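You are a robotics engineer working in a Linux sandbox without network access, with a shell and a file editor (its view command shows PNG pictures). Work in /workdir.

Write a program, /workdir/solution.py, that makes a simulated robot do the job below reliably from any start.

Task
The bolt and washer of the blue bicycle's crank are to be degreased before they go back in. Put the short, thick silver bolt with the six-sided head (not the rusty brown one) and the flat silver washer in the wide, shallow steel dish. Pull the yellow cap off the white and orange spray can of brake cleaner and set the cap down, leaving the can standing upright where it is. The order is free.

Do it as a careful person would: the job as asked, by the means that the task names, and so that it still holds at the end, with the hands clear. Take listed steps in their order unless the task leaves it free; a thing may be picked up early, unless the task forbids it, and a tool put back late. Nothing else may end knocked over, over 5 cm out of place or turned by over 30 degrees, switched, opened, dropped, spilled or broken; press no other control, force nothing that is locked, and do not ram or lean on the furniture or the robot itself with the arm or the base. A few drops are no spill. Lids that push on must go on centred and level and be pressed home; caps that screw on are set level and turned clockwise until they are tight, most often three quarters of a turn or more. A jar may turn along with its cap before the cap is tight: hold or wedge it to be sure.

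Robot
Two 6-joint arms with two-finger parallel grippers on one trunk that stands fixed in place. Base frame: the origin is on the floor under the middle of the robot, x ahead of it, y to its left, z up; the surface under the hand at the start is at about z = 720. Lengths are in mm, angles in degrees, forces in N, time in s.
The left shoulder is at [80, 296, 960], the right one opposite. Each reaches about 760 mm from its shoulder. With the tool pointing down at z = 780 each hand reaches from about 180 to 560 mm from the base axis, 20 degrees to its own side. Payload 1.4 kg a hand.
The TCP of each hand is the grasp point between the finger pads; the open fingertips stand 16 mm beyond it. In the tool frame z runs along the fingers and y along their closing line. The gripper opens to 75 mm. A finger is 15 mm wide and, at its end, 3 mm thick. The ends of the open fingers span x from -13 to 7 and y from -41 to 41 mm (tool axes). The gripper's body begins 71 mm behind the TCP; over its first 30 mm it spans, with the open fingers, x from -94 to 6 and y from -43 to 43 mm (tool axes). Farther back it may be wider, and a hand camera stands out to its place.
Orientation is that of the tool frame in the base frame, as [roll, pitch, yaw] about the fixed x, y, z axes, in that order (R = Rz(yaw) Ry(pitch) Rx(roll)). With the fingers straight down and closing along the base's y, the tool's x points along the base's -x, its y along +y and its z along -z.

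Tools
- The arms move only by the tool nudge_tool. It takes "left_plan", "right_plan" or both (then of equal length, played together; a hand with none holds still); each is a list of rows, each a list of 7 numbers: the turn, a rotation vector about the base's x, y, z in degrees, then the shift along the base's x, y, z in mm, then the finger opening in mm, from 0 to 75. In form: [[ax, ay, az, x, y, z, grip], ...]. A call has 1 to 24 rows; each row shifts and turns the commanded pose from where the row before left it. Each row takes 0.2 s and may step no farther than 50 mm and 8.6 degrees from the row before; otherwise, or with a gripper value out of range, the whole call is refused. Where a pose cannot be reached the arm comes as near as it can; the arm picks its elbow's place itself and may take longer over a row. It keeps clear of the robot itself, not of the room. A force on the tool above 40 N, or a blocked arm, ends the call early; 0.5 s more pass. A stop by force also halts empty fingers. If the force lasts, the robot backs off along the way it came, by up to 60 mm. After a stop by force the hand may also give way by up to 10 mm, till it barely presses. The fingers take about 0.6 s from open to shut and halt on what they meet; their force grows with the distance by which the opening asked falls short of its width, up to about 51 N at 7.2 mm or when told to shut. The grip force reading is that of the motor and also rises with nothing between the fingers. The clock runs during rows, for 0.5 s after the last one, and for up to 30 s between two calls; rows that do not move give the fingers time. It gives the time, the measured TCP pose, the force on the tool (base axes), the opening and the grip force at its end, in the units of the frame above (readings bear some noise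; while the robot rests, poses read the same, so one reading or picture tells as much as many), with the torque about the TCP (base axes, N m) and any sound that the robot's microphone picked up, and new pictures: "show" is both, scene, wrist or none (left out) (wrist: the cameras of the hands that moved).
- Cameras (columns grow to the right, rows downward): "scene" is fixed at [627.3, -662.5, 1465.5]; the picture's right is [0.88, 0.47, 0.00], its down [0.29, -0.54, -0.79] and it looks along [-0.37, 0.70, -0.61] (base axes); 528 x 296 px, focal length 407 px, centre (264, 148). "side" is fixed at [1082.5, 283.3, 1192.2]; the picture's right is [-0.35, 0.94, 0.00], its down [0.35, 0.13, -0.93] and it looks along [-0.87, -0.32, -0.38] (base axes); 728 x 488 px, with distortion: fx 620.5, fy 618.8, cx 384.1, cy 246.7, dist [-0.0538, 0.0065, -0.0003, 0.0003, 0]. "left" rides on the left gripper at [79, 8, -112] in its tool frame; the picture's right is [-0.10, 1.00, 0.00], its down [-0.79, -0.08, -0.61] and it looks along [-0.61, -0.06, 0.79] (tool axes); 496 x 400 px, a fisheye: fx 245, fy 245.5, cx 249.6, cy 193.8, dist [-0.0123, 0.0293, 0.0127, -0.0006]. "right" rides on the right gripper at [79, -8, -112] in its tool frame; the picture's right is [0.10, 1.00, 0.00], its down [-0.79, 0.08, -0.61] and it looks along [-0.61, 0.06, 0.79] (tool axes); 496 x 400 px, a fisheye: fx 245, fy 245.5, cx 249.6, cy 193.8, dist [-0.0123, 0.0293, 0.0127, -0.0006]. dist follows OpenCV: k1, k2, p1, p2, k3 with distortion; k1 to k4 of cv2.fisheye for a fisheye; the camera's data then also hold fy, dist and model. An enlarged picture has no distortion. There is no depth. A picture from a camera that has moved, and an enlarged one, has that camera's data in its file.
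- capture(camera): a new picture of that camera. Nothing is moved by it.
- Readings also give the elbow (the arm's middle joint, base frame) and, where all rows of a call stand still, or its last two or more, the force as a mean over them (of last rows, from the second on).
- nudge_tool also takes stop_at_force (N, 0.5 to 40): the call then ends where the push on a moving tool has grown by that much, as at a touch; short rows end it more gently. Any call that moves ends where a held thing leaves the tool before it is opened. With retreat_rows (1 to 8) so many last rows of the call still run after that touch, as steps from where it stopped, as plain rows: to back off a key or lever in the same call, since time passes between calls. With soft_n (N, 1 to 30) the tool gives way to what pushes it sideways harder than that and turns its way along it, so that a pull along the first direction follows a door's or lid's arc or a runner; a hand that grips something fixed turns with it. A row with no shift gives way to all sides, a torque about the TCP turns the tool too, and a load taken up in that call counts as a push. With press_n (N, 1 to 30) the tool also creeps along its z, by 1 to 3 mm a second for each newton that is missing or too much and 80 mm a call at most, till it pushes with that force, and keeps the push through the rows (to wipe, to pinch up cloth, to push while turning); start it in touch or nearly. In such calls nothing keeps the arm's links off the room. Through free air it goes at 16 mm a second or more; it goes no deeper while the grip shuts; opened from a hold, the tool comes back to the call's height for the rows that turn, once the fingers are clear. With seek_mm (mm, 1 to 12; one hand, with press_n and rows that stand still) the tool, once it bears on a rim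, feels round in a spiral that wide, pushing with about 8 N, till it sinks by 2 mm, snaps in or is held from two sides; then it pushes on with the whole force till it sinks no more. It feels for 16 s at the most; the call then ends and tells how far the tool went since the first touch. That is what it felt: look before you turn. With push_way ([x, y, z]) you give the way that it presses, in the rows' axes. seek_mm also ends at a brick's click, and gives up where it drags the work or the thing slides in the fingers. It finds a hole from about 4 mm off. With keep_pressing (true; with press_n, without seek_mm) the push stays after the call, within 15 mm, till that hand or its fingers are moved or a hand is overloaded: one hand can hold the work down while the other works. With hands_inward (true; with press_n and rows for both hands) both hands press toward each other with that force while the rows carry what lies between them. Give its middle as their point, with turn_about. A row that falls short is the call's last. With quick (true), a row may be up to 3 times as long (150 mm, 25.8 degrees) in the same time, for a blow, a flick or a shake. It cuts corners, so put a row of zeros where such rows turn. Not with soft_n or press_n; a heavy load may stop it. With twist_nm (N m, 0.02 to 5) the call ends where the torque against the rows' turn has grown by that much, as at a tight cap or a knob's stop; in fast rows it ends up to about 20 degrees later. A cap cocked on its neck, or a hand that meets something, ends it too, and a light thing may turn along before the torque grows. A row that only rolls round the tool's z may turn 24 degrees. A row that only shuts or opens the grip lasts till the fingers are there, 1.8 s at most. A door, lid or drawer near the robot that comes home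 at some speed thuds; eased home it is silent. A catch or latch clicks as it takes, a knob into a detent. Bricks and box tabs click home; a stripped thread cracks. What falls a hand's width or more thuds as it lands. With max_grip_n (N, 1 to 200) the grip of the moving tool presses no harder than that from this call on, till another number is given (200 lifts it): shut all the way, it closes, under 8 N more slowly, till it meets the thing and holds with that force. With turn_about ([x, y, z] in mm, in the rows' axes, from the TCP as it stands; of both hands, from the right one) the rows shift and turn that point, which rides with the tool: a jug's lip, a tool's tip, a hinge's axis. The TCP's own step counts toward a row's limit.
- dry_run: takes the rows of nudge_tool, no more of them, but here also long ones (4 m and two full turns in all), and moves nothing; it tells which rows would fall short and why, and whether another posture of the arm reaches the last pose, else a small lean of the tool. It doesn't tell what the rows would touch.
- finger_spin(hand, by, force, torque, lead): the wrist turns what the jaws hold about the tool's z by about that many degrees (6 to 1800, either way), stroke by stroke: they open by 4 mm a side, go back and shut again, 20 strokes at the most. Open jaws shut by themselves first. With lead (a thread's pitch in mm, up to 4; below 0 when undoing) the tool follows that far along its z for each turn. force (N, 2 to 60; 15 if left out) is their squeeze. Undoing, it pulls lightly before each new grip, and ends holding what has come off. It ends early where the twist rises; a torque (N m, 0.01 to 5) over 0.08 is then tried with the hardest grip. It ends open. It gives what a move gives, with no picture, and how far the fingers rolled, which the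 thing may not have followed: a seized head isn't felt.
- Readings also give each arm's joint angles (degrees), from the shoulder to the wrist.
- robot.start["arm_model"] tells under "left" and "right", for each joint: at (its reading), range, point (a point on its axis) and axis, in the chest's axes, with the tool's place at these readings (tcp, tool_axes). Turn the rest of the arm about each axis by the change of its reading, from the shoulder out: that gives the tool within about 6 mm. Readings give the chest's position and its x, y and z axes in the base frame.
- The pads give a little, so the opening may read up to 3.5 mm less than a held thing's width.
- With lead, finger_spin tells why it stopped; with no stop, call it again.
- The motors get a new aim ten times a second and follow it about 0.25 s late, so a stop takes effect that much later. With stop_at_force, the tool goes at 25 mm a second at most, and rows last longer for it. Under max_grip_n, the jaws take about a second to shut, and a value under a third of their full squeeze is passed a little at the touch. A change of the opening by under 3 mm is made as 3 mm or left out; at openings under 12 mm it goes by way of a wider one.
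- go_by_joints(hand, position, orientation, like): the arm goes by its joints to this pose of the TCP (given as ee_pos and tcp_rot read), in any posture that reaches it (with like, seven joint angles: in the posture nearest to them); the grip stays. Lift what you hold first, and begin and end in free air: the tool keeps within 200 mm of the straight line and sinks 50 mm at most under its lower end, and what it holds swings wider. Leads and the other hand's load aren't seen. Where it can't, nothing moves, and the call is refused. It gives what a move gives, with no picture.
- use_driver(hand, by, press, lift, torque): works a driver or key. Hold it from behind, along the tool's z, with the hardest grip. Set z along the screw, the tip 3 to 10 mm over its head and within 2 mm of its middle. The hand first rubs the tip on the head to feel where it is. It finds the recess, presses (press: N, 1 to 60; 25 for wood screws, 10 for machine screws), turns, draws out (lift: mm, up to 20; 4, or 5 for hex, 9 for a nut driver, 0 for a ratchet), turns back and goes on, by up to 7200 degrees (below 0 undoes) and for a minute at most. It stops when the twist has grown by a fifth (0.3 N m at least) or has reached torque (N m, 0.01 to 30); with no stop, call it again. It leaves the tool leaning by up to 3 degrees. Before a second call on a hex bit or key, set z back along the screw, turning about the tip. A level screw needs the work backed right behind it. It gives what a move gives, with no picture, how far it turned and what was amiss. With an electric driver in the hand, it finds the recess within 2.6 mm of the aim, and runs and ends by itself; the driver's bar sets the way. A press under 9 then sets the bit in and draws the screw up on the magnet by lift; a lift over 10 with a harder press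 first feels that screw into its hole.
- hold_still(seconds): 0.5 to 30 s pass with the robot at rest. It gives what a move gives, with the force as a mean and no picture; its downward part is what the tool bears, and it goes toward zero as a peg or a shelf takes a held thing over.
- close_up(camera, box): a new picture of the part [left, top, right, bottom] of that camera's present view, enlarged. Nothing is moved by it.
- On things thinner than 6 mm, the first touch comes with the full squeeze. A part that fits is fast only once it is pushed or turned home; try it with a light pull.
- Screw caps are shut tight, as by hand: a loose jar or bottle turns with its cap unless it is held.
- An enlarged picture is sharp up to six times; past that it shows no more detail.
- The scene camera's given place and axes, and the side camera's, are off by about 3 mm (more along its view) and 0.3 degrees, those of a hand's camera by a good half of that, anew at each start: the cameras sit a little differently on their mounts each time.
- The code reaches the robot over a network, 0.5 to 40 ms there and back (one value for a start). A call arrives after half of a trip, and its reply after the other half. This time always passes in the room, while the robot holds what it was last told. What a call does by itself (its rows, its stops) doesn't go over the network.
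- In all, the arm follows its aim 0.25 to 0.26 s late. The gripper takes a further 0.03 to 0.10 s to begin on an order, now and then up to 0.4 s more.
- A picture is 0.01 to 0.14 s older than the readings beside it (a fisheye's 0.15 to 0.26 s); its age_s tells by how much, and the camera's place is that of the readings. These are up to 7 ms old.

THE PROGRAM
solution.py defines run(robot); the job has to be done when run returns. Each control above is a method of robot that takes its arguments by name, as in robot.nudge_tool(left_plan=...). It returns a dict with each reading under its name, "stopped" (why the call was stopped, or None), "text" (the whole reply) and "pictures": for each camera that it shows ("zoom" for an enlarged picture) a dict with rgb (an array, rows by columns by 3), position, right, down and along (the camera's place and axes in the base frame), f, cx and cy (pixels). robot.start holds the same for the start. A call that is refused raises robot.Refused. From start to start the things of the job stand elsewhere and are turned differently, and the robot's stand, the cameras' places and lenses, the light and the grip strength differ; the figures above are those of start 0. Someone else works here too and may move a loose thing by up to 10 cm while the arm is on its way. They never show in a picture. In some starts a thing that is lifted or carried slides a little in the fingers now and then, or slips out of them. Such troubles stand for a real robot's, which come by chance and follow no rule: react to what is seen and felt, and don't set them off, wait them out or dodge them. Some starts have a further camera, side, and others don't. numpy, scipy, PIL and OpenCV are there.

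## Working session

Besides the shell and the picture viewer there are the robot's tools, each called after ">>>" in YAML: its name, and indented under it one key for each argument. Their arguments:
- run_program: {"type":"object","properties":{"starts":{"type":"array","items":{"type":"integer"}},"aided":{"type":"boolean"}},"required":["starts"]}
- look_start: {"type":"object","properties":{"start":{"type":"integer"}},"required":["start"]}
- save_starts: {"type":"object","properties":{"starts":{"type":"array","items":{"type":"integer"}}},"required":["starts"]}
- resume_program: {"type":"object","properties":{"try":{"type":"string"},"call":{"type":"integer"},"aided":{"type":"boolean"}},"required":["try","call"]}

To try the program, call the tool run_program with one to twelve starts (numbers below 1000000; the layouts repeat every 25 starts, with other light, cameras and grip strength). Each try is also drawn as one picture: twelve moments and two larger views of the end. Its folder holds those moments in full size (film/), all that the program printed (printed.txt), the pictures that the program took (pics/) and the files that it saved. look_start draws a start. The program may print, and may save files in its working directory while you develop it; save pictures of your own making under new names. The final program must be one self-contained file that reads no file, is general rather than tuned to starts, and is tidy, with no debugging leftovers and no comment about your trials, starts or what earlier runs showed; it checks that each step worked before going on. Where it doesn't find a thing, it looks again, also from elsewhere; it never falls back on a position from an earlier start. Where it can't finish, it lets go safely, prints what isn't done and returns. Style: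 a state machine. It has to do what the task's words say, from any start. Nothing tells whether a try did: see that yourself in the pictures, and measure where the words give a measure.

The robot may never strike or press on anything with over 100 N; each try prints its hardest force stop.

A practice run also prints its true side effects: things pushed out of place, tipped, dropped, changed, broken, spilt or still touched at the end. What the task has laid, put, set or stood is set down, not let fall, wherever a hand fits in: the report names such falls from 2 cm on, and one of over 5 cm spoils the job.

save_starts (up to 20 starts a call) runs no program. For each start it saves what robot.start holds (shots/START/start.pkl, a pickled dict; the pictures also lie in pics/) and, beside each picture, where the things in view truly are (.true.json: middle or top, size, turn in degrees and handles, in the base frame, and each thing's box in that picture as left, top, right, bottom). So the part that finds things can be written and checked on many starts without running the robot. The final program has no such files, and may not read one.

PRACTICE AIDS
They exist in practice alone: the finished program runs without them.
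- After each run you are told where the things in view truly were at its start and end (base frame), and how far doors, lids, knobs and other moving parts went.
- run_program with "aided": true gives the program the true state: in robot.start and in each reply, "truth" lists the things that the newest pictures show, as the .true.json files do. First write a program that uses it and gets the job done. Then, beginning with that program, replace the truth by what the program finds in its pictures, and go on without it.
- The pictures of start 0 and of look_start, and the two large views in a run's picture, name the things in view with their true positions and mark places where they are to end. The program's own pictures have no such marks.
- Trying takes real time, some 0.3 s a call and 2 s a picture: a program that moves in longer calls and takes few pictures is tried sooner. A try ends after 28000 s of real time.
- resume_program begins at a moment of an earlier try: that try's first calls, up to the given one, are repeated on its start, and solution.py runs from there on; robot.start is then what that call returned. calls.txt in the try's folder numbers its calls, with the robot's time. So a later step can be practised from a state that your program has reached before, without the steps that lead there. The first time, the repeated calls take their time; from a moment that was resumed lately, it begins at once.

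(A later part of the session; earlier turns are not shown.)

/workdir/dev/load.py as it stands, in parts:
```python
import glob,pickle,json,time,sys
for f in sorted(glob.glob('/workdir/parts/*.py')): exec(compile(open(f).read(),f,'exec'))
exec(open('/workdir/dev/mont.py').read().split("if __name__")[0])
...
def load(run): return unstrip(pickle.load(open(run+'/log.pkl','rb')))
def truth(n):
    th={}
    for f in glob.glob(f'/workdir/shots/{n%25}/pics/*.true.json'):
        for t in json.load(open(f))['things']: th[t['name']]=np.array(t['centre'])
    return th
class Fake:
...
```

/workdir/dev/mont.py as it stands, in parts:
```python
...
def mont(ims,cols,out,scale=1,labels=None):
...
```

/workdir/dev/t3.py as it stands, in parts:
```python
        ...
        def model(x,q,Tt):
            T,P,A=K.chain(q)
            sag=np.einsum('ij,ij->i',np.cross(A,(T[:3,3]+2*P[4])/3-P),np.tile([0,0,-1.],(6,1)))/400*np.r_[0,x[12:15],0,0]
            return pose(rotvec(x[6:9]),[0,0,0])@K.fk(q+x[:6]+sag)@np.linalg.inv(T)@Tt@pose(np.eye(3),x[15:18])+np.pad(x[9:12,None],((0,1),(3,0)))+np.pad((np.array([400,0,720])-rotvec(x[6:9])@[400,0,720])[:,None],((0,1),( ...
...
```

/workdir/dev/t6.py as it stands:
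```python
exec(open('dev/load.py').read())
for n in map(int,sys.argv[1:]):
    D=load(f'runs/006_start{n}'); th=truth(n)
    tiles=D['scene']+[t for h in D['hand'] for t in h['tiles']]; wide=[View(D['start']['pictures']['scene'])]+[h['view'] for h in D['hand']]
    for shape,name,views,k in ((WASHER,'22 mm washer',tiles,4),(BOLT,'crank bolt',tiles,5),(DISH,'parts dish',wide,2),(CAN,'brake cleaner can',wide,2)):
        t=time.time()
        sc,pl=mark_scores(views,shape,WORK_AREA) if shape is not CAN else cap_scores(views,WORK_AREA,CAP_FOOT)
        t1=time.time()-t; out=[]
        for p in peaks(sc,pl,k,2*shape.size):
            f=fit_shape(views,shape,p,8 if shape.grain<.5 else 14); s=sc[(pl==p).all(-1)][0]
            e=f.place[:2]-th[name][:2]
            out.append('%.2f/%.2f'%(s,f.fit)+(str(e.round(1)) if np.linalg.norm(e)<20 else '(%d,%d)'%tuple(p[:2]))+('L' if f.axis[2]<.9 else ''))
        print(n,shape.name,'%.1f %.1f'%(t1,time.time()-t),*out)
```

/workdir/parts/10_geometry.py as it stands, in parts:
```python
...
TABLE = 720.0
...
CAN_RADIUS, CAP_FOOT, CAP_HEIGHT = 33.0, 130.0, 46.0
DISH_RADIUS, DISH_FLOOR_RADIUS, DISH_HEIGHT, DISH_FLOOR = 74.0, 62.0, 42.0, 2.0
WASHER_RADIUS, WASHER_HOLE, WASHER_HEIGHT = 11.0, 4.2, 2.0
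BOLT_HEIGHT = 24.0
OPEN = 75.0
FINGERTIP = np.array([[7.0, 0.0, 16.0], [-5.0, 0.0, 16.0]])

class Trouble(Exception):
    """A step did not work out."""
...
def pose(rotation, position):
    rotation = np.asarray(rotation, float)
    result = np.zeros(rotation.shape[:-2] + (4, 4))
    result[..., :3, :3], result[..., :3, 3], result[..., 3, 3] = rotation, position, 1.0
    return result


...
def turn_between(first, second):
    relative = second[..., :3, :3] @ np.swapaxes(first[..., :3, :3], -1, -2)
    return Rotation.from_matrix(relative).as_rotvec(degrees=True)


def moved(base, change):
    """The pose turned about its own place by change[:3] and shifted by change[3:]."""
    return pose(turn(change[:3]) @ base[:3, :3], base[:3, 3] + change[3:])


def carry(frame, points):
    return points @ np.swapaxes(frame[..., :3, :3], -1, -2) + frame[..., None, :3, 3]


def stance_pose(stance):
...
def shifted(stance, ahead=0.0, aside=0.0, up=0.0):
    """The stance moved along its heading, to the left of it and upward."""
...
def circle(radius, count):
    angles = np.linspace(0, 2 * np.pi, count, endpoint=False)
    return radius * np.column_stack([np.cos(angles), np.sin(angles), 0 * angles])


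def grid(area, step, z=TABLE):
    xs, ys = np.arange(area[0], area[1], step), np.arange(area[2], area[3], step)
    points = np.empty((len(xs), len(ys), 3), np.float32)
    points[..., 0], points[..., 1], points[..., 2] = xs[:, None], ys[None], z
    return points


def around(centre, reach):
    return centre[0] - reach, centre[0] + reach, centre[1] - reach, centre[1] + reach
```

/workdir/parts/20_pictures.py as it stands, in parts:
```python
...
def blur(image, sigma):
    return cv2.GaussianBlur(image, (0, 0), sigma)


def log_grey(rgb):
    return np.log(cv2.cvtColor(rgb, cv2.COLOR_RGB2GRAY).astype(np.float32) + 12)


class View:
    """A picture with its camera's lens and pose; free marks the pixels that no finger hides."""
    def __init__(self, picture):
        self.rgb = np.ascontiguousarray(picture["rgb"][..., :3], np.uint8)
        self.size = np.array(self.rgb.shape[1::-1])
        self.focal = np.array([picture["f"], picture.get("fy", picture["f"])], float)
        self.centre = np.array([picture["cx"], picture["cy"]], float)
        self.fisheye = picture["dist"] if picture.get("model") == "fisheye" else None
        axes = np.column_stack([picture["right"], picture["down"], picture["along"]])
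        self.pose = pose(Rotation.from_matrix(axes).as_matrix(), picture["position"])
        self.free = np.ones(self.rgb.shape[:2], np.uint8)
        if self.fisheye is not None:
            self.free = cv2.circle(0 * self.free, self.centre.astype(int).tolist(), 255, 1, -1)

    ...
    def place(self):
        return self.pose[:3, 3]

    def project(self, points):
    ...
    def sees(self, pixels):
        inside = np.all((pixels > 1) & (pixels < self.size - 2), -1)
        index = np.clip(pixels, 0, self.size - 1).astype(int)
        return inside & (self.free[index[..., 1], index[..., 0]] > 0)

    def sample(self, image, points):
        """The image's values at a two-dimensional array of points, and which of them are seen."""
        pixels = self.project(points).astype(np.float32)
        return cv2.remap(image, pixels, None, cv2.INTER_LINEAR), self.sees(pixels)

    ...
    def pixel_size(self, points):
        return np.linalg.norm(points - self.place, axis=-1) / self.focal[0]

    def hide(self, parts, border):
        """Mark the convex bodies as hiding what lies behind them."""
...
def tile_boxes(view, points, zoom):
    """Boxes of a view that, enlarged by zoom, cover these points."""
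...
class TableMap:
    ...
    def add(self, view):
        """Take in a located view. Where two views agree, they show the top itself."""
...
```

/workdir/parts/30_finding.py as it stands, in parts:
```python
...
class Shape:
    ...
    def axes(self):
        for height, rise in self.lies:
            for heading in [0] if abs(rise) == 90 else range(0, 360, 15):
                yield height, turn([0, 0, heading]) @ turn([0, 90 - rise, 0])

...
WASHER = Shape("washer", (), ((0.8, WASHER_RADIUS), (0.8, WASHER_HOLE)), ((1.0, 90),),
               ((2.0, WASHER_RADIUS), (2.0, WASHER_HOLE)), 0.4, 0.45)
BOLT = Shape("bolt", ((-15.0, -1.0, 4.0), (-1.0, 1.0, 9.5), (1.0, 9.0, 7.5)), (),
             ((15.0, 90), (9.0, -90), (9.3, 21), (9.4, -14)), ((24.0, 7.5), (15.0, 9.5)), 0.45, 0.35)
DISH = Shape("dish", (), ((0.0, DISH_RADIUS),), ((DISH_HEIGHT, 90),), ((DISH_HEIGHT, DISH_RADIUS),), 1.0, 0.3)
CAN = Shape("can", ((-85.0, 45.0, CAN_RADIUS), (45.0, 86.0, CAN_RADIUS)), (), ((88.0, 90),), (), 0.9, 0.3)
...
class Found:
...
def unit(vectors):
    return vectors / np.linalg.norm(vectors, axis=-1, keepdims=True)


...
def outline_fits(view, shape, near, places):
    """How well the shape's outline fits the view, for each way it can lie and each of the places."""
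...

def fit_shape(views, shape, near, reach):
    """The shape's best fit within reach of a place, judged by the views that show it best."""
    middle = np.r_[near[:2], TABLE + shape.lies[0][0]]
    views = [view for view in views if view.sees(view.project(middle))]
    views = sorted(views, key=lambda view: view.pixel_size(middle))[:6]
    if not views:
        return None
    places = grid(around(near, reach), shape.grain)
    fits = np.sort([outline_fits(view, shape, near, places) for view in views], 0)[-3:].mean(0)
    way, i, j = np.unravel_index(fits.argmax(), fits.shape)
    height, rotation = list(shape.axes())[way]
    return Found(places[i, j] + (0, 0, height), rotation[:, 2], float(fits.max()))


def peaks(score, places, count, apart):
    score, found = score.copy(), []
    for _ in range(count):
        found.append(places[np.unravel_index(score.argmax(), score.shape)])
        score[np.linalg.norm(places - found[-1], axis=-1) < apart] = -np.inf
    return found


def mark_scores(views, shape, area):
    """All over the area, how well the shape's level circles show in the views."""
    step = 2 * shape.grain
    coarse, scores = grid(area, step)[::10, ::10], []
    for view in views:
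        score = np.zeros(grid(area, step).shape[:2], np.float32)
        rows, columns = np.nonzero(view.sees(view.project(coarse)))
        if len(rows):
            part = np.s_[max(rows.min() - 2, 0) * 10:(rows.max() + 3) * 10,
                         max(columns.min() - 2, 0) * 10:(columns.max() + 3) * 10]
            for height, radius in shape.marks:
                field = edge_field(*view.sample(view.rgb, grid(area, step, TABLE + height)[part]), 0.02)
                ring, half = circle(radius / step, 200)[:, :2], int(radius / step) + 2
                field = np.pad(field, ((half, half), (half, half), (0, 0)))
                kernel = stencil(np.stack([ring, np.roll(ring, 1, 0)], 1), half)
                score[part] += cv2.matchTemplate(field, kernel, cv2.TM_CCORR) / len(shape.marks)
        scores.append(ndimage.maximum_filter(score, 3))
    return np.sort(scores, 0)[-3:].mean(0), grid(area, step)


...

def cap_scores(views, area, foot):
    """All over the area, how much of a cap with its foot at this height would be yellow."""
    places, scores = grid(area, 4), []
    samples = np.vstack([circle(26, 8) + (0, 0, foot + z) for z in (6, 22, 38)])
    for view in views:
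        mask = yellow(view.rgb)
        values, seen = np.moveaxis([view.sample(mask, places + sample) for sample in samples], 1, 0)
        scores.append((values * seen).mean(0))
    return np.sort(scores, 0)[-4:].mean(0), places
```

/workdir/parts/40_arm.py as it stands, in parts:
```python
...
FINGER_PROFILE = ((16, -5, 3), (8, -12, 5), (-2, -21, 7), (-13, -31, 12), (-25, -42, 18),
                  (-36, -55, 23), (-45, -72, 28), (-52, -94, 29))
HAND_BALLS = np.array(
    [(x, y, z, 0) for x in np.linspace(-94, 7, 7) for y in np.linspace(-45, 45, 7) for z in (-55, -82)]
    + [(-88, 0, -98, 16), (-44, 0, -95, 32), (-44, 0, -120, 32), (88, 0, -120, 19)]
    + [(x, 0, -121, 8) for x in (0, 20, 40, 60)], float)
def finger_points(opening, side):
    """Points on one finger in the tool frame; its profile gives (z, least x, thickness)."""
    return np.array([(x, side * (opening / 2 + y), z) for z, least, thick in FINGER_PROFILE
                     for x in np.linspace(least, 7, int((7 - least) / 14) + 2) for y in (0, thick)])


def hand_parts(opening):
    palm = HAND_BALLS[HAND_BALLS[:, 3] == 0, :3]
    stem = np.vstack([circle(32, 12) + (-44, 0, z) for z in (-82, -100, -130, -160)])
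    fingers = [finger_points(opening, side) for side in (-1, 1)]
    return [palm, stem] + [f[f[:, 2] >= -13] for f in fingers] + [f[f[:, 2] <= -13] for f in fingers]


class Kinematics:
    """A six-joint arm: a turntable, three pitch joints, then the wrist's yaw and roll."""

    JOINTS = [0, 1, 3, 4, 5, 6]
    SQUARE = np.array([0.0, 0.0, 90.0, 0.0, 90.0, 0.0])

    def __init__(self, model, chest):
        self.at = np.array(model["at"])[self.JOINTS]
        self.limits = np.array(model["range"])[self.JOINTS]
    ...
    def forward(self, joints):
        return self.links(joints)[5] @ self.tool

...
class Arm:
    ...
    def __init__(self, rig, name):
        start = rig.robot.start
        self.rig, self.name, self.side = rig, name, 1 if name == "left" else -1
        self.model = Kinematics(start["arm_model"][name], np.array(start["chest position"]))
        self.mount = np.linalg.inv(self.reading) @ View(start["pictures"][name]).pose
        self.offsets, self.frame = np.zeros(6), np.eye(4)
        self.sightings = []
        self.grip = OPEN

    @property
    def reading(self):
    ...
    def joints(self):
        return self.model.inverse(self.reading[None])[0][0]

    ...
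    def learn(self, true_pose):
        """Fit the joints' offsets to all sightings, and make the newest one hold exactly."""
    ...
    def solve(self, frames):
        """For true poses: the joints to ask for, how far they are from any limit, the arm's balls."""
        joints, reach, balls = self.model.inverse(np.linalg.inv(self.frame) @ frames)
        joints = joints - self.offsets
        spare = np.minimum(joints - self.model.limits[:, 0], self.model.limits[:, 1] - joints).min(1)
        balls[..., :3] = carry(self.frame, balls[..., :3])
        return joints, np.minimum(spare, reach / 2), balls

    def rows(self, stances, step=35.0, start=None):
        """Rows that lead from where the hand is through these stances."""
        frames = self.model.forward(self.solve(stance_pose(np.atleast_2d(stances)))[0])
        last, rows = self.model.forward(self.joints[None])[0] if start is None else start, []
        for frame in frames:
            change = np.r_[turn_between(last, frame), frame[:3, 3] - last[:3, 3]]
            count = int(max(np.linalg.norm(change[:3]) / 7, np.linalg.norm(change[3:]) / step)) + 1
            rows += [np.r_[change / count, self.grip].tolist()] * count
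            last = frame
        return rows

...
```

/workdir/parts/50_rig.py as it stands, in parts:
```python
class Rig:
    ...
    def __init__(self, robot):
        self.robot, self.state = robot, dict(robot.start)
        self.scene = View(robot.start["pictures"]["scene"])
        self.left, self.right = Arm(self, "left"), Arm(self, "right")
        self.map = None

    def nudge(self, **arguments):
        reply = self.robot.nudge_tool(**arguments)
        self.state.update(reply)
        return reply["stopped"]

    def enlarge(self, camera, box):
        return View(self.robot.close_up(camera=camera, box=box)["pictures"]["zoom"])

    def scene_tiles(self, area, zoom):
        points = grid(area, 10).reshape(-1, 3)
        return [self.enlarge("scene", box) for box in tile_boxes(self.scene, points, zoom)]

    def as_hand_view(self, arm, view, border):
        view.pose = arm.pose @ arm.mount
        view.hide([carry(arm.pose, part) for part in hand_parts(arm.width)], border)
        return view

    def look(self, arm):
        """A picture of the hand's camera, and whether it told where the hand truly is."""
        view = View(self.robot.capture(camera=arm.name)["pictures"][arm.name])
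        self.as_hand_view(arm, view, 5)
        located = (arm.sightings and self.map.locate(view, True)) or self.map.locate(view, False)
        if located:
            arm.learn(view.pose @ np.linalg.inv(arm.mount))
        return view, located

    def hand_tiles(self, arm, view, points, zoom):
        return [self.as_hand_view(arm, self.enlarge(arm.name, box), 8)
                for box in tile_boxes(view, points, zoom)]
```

```bash
cd /workdir
python3 - <<'E'
s=open('parts/30_finding.py').read()
a=s.index("def fit_shape("); b=s.index("def peaks(")
s=s[:a]+'''def fit_shape(views, shape, near, reach, votes, places=None):
    """The shape's best fit within reach of a place, as the mean of the votes best views."""
    middle = np.r_[near[:2], TABLE + shape.lies[0][0]]
    views = [view for view in views if view.shows(middle, shape.size / 2)]
    views = sorted(views, key=lambda view: view.pixel_size(middle))[:2 * votes + 1]
    if not views:
        return Found(middle, UP, 0.0)
    places = grid(around(near, reach), shape.grain) if places is None else places
    fits = np.sort([outline_fits(view, shape, near, places) for view in views], 0)[-votes:].mean(0)
    way, i, j = np.unravel_index(fits.argmax(), fits.shape)
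    height, rotation = list(shape.axes())[way]
    return Found(places[i, j] + (0, 0, height), rotation[:, 2], float(fits.max()))


'''+s[b:]
s=s.replace("def mark_scores(views, shape, area):","def mark_scores(views, shape, area, votes):").replace("return np.sort(scores, 0)[-3:].mean(0), grid(area, step)","return np.sort(scores, 0)[-votes:].mean(0), grid(area, step)")
s=s.replace("def cap_scores(views, area, foot):","def cap_scores(views, area, foot, votes):").replace("return np.sort(scores, 0)[-4:].mean(0), places","return np.sort(scores, 0)[-votes:].mean(0), places")
s+='''def search(views, shape, area, votes, allowed=None):
    """The best fit of the shape in the area, or None if nothing there looks like it."""
    if not views:
        return None
    if shape is CAN:
        scores, places = cap_scores(views, area, CAP_FOOT, votes + 1)
    else:
        scores, places = mark_scores(views, shape, area, votes)
    if allowed:
        scores[~allowed(places)] = 0
    reach = 16 * shape.grain
    best = max((fit_shape(views, shape, place, reach, votes) for place in peaks(scores, places, 5, shape.size)),
               key=lambda found: found.fit)
    best = fit_shape(views, shape, best.place, reach / 2, votes)
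    trace("search", shape.name, best, len(views), votes)  #DBG
    return best if best.fit >= shape.least_fit else None


def mount_error(views, mount, opening):
    """How far the hand's camera sits from its given place, by where it sees the fingertips.

    The views have their poses in the tool frame and show different backgrounds.
    """
    half, tips = opening / 2 + SEEN_TIP[1], []
    for side in (-1, 1):
        points = grid((-4, 16, side * half - 9, side * half + 9), 0.1, SEEN_TIP[2])
        grey = blur(np.max([view.sample(log_grey(view.rgb), points)[0] for view in views], 0), 1.5)
        labels = ndimage.label(grey < (np.percentile(grey[:15], 10) + np.percentile(grey, 60)) / 2)[0]
        finger = labels == np.bincount(labels[0], labels[0] > 0).argmax()
        last = np.nonzero(finger.sum(1) >= 12)[0].max(initial=0)
        if last < 20 or not 25 < finger[last - 10].sum() < 52:
            return np.zeros(3)
        tips.append((points[last, 0, 0], points[last - 10][finger[last - 10], 1].mean(), SEEN_TIP[2]))
    scale = (tips[1][1] - tips[0][1]) / (2 * half)
    error = SEEN_TIP * (1, 0, 1) - (np.mean(tips, 0) - mount[:3, 3]) / scale - mount[:3, 3]
    return error if np.linalg.norm(error) < 8 else np.zeros(3)


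'''
s=s.replace('((2.0, WASHER_RADIUS), (2.0, WASHER_HOLE)), 0.4, 0.45)','((2.0, WASHER_RADIUS), (2.0, WASHER_HOLE)), 0.4, 0.66)').replace('(15.0, 9.5)), 0.45, 0.35)','(15.0, 9.5)), 0.45, 0.47)').replace('((DISH_HEIGHT, DISH_RADIUS),), 1.0, 0.3)','((DISH_HEIGHT, DISH_RADIUS),), 1.0, 0.4)')
open('parts/30_finding.py','w').write(s)
s=open('parts/20_pictures.py').read()
s=s.replace('''    def sample(self''','''    def shows(self, point, radius):
        return self.sees(self.project(point + circle(radius, 8))).mean() >= 0.5

    def sample(self''')
open('parts/20_pictures.py','w').write(s)
s=open('parts/10_geometry.py').read()
s=s.replace("FINGERTIP = np.array([[7.0, 0.0, 16.0], [-5.0, 0.0, 16.0]])","SEEN_TIP = np.array([5.4, 2.4, 16.0])\nUP = np.array([0.0, 0.0, 1.0])")
open('parts/10_geometry.py','w').write(s)
s=open('parts/40_arm.py').read()
s=s.replace('''class Kinematics:''','''def hand_balls(opening):
    """Balls (x, y, z, radius) that hold the hand, the fingers last, in the tool frame."""
    fingers = np.vstack([finger_points(opening, side) for side in (-1, 1)])
    return np.vstack([HAND_BALLS, np.pad(fingers, ((0, 0), (0, 1)))])


def pinching(point, heading, tilt, depth):
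    """Stances in which the lowest depth mm of the fingers stand on either side of a point."""
    x, z = np.mgrid[-21:6.6:0.25, -2:16.1:0.25]
    blade = x >= np.interp(z, *np.array(FINGER_PROFILE)[::-1, :2].T)
    sin, cos = (f(np.radians(tilt))[:, None] for f in (np.sin, np.cos))
    ahead, up = z[blade] * sin - x[blade] * cos, -z[blade] * cos - x[blade] * sin
    low = up < up.min(1, keepdims=True) + depth
    stances = np.column_stack([np.tile(point, (len(tilt), 1)), heading, tilt])
    return shifted(stances, ahead=-(ahead * low).sum(1) / low.sum(1), up=-up.min(1))


class Kinematics:''')
s=s.replace("        self.grip = OPEN\n","        self.grip = OPEN\n        self.load = np.zeros((0, 4))\n")
a=s.index("    def rows(self")
s=s[:a]+'''    def balls(self, frames, opening):
        """Balls that hold the arm, the hand and its load at these poses, and the joints' leeway."""
        _, leeway, arm = self.solve(frames)
        hand = np.vstack([hand_balls(opening), self.load])
        radii = np.broadcast_to(hand[:, 3:], (len(frames), len(hand), 1))
        return np.concatenate([arm, np.dstack([carry(frames, hand[:, :3]), radii])], 1), leeway

    def rows(self, stances, step=30.0):
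        """Rows that lead from where the hand is through these stances."""
        frames = self.model.forward(self.solve(stance_pose(np.atleast_2d(stances)))[0])
        last, rows = self.model.forward(self.joints[None])[0], []
        for frame in frames:
            change = np.r_[turn_between(last, frame), frame[:3, 3] - last[:3, 3]]
            count = int(max(np.linalg.norm(change[:3]) / 7, np.linalg.norm(change[3:]) / step)) + 1
            rows += [np.r_[change / count, self.grip].tolist()] * count
            last = frame
        return rows

    def still(self, count):
        return [[0.0] * 6 + [float(self.grip)]] * count

    def play(self, rows, **options):
        for first in range(0, len(rows), 24):
            stopped = self.rig.nudge(**{self.name + "_plan": rows[first:first + 24]}, **options)
            if stopped:
                raise Trouble(f"the {self.name} hand was stopped: {stopped}")

    def move(self, stances, step=30.0):
        self.play(self.rows(stances, step) + self.still(1))

    def shift(self, vector, count, **options):
        """Shift the commanded pose by a vector of the map, in so many rows."""
        step = self.frame[:3, :3].T @ vector / count
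        self.play([[0.0, 0.0, 0.0, *step.tolist(), float(self.grip)]] * count + self.still(1), **options)

    def settle(self, stance, tolerance=1.0):
        """Go to the stance, and add what the joints' friction leaves undone."""
        goal = stance_pose(stance)
        for _ in range(5):
            here = self.pose
            trace("settle", self.name, here[:3, 3] - goal[:3, 3], turn_between(goal, here))  #DBG
            if (np.linalg.norm(here[:3, 3] - goal[:3, 3]) < tolerance
                    and np.linalg.norm(turn_between(goal, here)) < 0.8 * tolerance):
                return
            self.move(stance, 12.0)

    def set_grip(self, opening, force=200):
        self.grip = opening
        self.play(self.still(3), max_grip_n=force)


'''
open('parts/40_arm.py','w').write(s)
E
cat > parts/55_room.py <<'E'
# ---------------------------------------------------------------------------------- planning

CHEST = np.array([[-150.0, -410.0, 850.0], [115.0, 410.0, 922.0]])
STANCE_SCALE = np.array([1.0, 1.0, 1.0, 2.0, 2.5])
BODY = 9 + len(HAND_BALLS)


def ball_gaps(first, second):
    """For each set of balls in first, its least gap to the balls of second."""
    second = second[np.linalg.norm(second[:, :3] - first[..., :3].mean((0, 1)), axis=1).argsort()]
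    gaps = cdist(first[..., :3].reshape(-1, 3), second[:, :3]) - second[:, 3]
    return (gaps.min(1).reshape(first.shape[:2]) - first[..., 3]).min(1)


def coarse(balls):
    """Fewer and larger balls that hold an arm and its hand."""
    small = balls[:, 3] == 0
    _, index = np.unique(np.round(balls[small, :3] / 25), axis=0, return_index=True)
    return np.vstack([balls[~small], balls[small][index] + (0, 0, 0, 8)])


def between(first, second, step=12.0):
    count = int(np.linalg.norm((second - first) * STANCE_SCALE) / step) + 1
    return np.linspace(first, second, count + 1)[1:]


class Room:
    """What stands on the top, how clear of it a stance is, and ways through it."""

    POSTS = {"can": (CAN_RADIUS, CAP_FOOT + CAP_HEIGHT), "cap": (CAN_RADIUS, CAP_HEIGHT), "bolt": (14.0, BOLT_HEIGHT)}

    def __init__(self, rig):
        self.rig, self.things = rig, {}
        self.random = np.random.default_rng(0)

    def clearance(self, arm, stances, opening, working_on=None, alone=False):
        """The least gap (mm) between the arm and anything else, and the joints' leeway (degrees).

        While a hand works on something, its fingers and its load may touch that and the top.
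        """
        balls, leeway = arm.balls(stance_pose(np.atleast_2d(stances)), opening)
        x, y, z, radius = np.moveaxis(balls, -1, 0)
        strict = np.arange(x.shape[1]) < (BODY if working_on else np.inf)
        unknown = np.maximum(abs(y) - 430, x - 740) + radius > 0
        gaps = np.where(strict, z - radius - TABLE - np.where(unknown, 80, 8), np.inf)
        for name, thing in self.things.items():
            out = np.hypot(x - thing.place[0], y - thing.place[1])
            if name == "dish":
                share = np.clip((z - TABLE) / DISH_HEIGHT, 0, 1)
                wall = DISH_FLOOR_RADIUS + share * (DISH_RADIUS - DISH_FLOOR_RADIUS)
                gaps = np.minimum(gaps, np.hypot(out - wall, z - TABLE - share * DISH_HEIGHT) - radius - 2)
            elif name in self.POSTS:
                beside, above = out - self.POSTS[name][0], z - TABLE - self.POSTS[name][1]
                gap = np.where(np.minimum(beside, above) > 0, np.hypot(beside, above), np.maximum(beside, above))
                gaps = np.minimum(gaps, np.where(strict | (name != working_on), gap - radius, np.inf))
        outside = np.maximum(CHEST[0] - balls[..., :3], balls[..., :3] - CHEST[1]).max(-1) - radius
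        gaps = np.minimum(gaps, outside).min(1)
        if not alone:
            other = self.rig.other(arm)
            gaps = np.minimum(gaps, ball_gaps(balls, coarse(other.balls(other.pose[None], other.width)[0][0])) - 10)
        return gaps, leeway

    def merit(self, arm, stances, opening, working_on, approach):
        """How good the stances are to work in, with these (ahead, up) steps free; below 0 is unusable."""
        merit = np.full(len(stances), -np.inf)
        usable = arm.solve(stance_pose(stances))[1] > 4
        if usable.any():
            gaps, leeway = np.min([self.clearance(arm, shifted(stances[usable], ahead=ahead, up=up), opening,
                                                  working_on, alone=True)
                                   for ahead, up in [(0, 0), *approach]], 0)
            value = 100 + 2 * np.minimum(gaps, 22) + 1.5 * np.minimum(leeway, 14)
            wrist = abs(arm.solve(stance_pose(stances[usable]))[0][:, 4:] - (90, 0))
            merit[usable] = np.where((gaps > 5) & (leeway > 4), value - 0.08 * wrist.sum(1), -np.inf)
        return merit

    def route(self, arm, goal, opening):
        """Stances that lead the arm to the goal clear of everything; a load is kept low."""
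        ends = np.array([arm.stance, goal], float)
        end_gaps, end_leeway = self.clearance(arm, ends, opening)

        def passable(stances, margin):
            gaps, leeway = self.clearance(arm, stances, opening)
            away = cdist(stances * STANCE_SCALE, ends * STANCE_SCALE)
            return ((gaps > np.minimum(margin, (end_gaps - 2 + 0.15 * away).min(1)))
                    & (leeway > np.minimum(4, (end_leeway - 1 + 0.02 * away).min(1))))

        for margin, count in ((18, 0), (18, 250), (12, 500), (7, 900)):
            nodes = self.waypoints(ends, count)
            nodes = np.vstack([ends, nodes[passable(nodes, margin)]]) if count else ends
            cost = cdist(nodes * STANCE_SCALE, nodes * STANCE_SCALE) + 15
            if len(arm.load):
                height = np.maximum(nodes[:, 2] - ends[:, 2].max(), 0)
                cost *= 1 + (height[:, None] + height) / 40
            checked = set()
            for _ in range(400):
                total, before = dijkstra(cost, indices=0, return_predecessors=True)
                if np.isinf(total[1]):
                    break
                path = [1]
                while path[0]:
                    path.insert(0, before[path[0]])
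                for leg in itertools.pairwise(path):
                    if leg not in checked and not passable(between(*nodes[list(leg)]), margin).all():
                        cost[leg] = cost[leg[::-1]] = np.inf
                        break
                    checked.add(leg)
                else:
                    trace("route", arm.name, margin, count, nodes[path].round().tolist())  #DBG
                    return np.vstack([between(a, b, 24.0) for a, b in itertools.pairwise(nodes[path])])
        raise Trouble(f"the {arm.name} hand has no clear way")

    def waypoints(self, ends, count):
        shares = self.random.random((count, 1))
        nodes = ends[0] + shares * (ends[1] - ends[0]) + self.random.normal(size=(count, 5)) * (80, 70, 0, 25, 12)
        nodes[:, 2] += self.random.choice([0, 0, 30, 70, 130, 190], count)
        lifted = [shifted(end, ahead=-back, up=up) for end in ends for back in (0, 60) for up in (25, 60, 120, 180)]
        return np.vstack([nodes, *lifted])


E
python3 - <<'E'
s=open('/workdir/parts/50_rig.py').read()
s=s.replace('''    def nudge(self''','''    def other(self, arm):
        return self.left if arm is self.right else self.right

    def nudge(self''')
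s=s.replace("        self.map = None\n","        self.arms = (self.left, self.right)\n        self.scene_error = np.zeros(6)\n        self.map = None\n")
a=s.index("    def enlarge(")
s=s[:a]+'''    def enlarge(self, camera, box):
        return View(self.robot.close_up(camera=camera, box=box)["pictures"]["zoom"])

    def scene_view(self):
        view = View(self.robot.capture(camera="scene")["pictures"]["scene"])
        view.pose = moved(view.pose, self.scene_error)
        return view

    def scene_tiles(self, area, zoom, height=0.0):
        points = grid(area, 8, TABLE + height).reshape(-1, 3)
        tiles = [self.enlarge("scene", box) for box in tile_boxes(self.scene, points, zoom)]
        for tile in tiles:
            tile.pose = moved(tile.pose, self.scene_error)
        return tiles

    @staticmethod
    def as_hand_view(arm, view, border):
        view.pose = arm.pose @ arm.mount
        view.hide([carry(arm.pose, part) for part in hand_parts(arm.width)], border)
        return view

    def locate(self, arm, view):
        """Learn from a picture of its camera where the hand truly is; tell whether that worked."""
        self.as_hand_view(arm, view, 5)
        located = (bool(arm.sightings) and self.map.locate(view, True)) or self.map.locate(view, False)
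        seen = view.pose @ np.linalg.inv(arm.mount)
        trace("locate", arm.name, located, seen[:3, 3], seen[:3, 3] - arm.pose[:3, 3], turn_between(arm.pose, seen))  #DBG
        if located:
            arm.learn(seen)
        return located

    def look(self, arm):
        view = View(self.robot.capture(camera=arm.name)["pictures"][arm.name])
        view.located = self.locate(arm, view)
        return view

    def hand_tiles(self, arm, view, area, zoom):
        """Enlarged pictures of the part of the area that the hand's camera sees well."""
        points = grid(area, 8).reshape(-1, 3)
        points = points[(view.pixel_size(points) < 2.2) & (unit(points - view.place) @ view.pose[:3, 2] > 0.6)]
        return [self.as_hand_view(arm, self.enlarge(arm.name, box), 8) for box in tile_boxes(view, points, zoom)]

    def fingertip_view(self, arm):
        view = copy.copy(self.scene)
        view.__init__(self.robot.start["pictures"][arm.name])
        view.pose = arm.mount
        tips = view.project(np.array([[x, y, 16.0] for x in (-12, 24) for y in (-52, 52)]))
        view = self.enlarge(arm.name, np.r_[tips.min(0), tips.max(0)].astype(int).tolist())
        view.pose = arm.mount
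        return view


'''
s=s.replace('''        view = copy.copy(self.scene)
        view.__init__(self.robot.start["pictures"][arm.name])
''','''        view = View(self.robot.start["pictures"][arm.name])
''')
open('/workdir/parts/50_rig.py','w').write(s)
s=open('/workdir/parts/20_pictures.py').read()
s=s.replace("        self.free = np.ones(","        self.located = False\n        self.free = np.ones(")
open('/workdir/parts/20_pictures.py','w').write(s)
s=open('/workdir/dev/load.py').read()
s=s.replace("for f in sorted","def trace(*a): pass\nfor f in sorted")
open('/workdir/dev/load.py','w').write(s)
E
```

```text
(no output)
```

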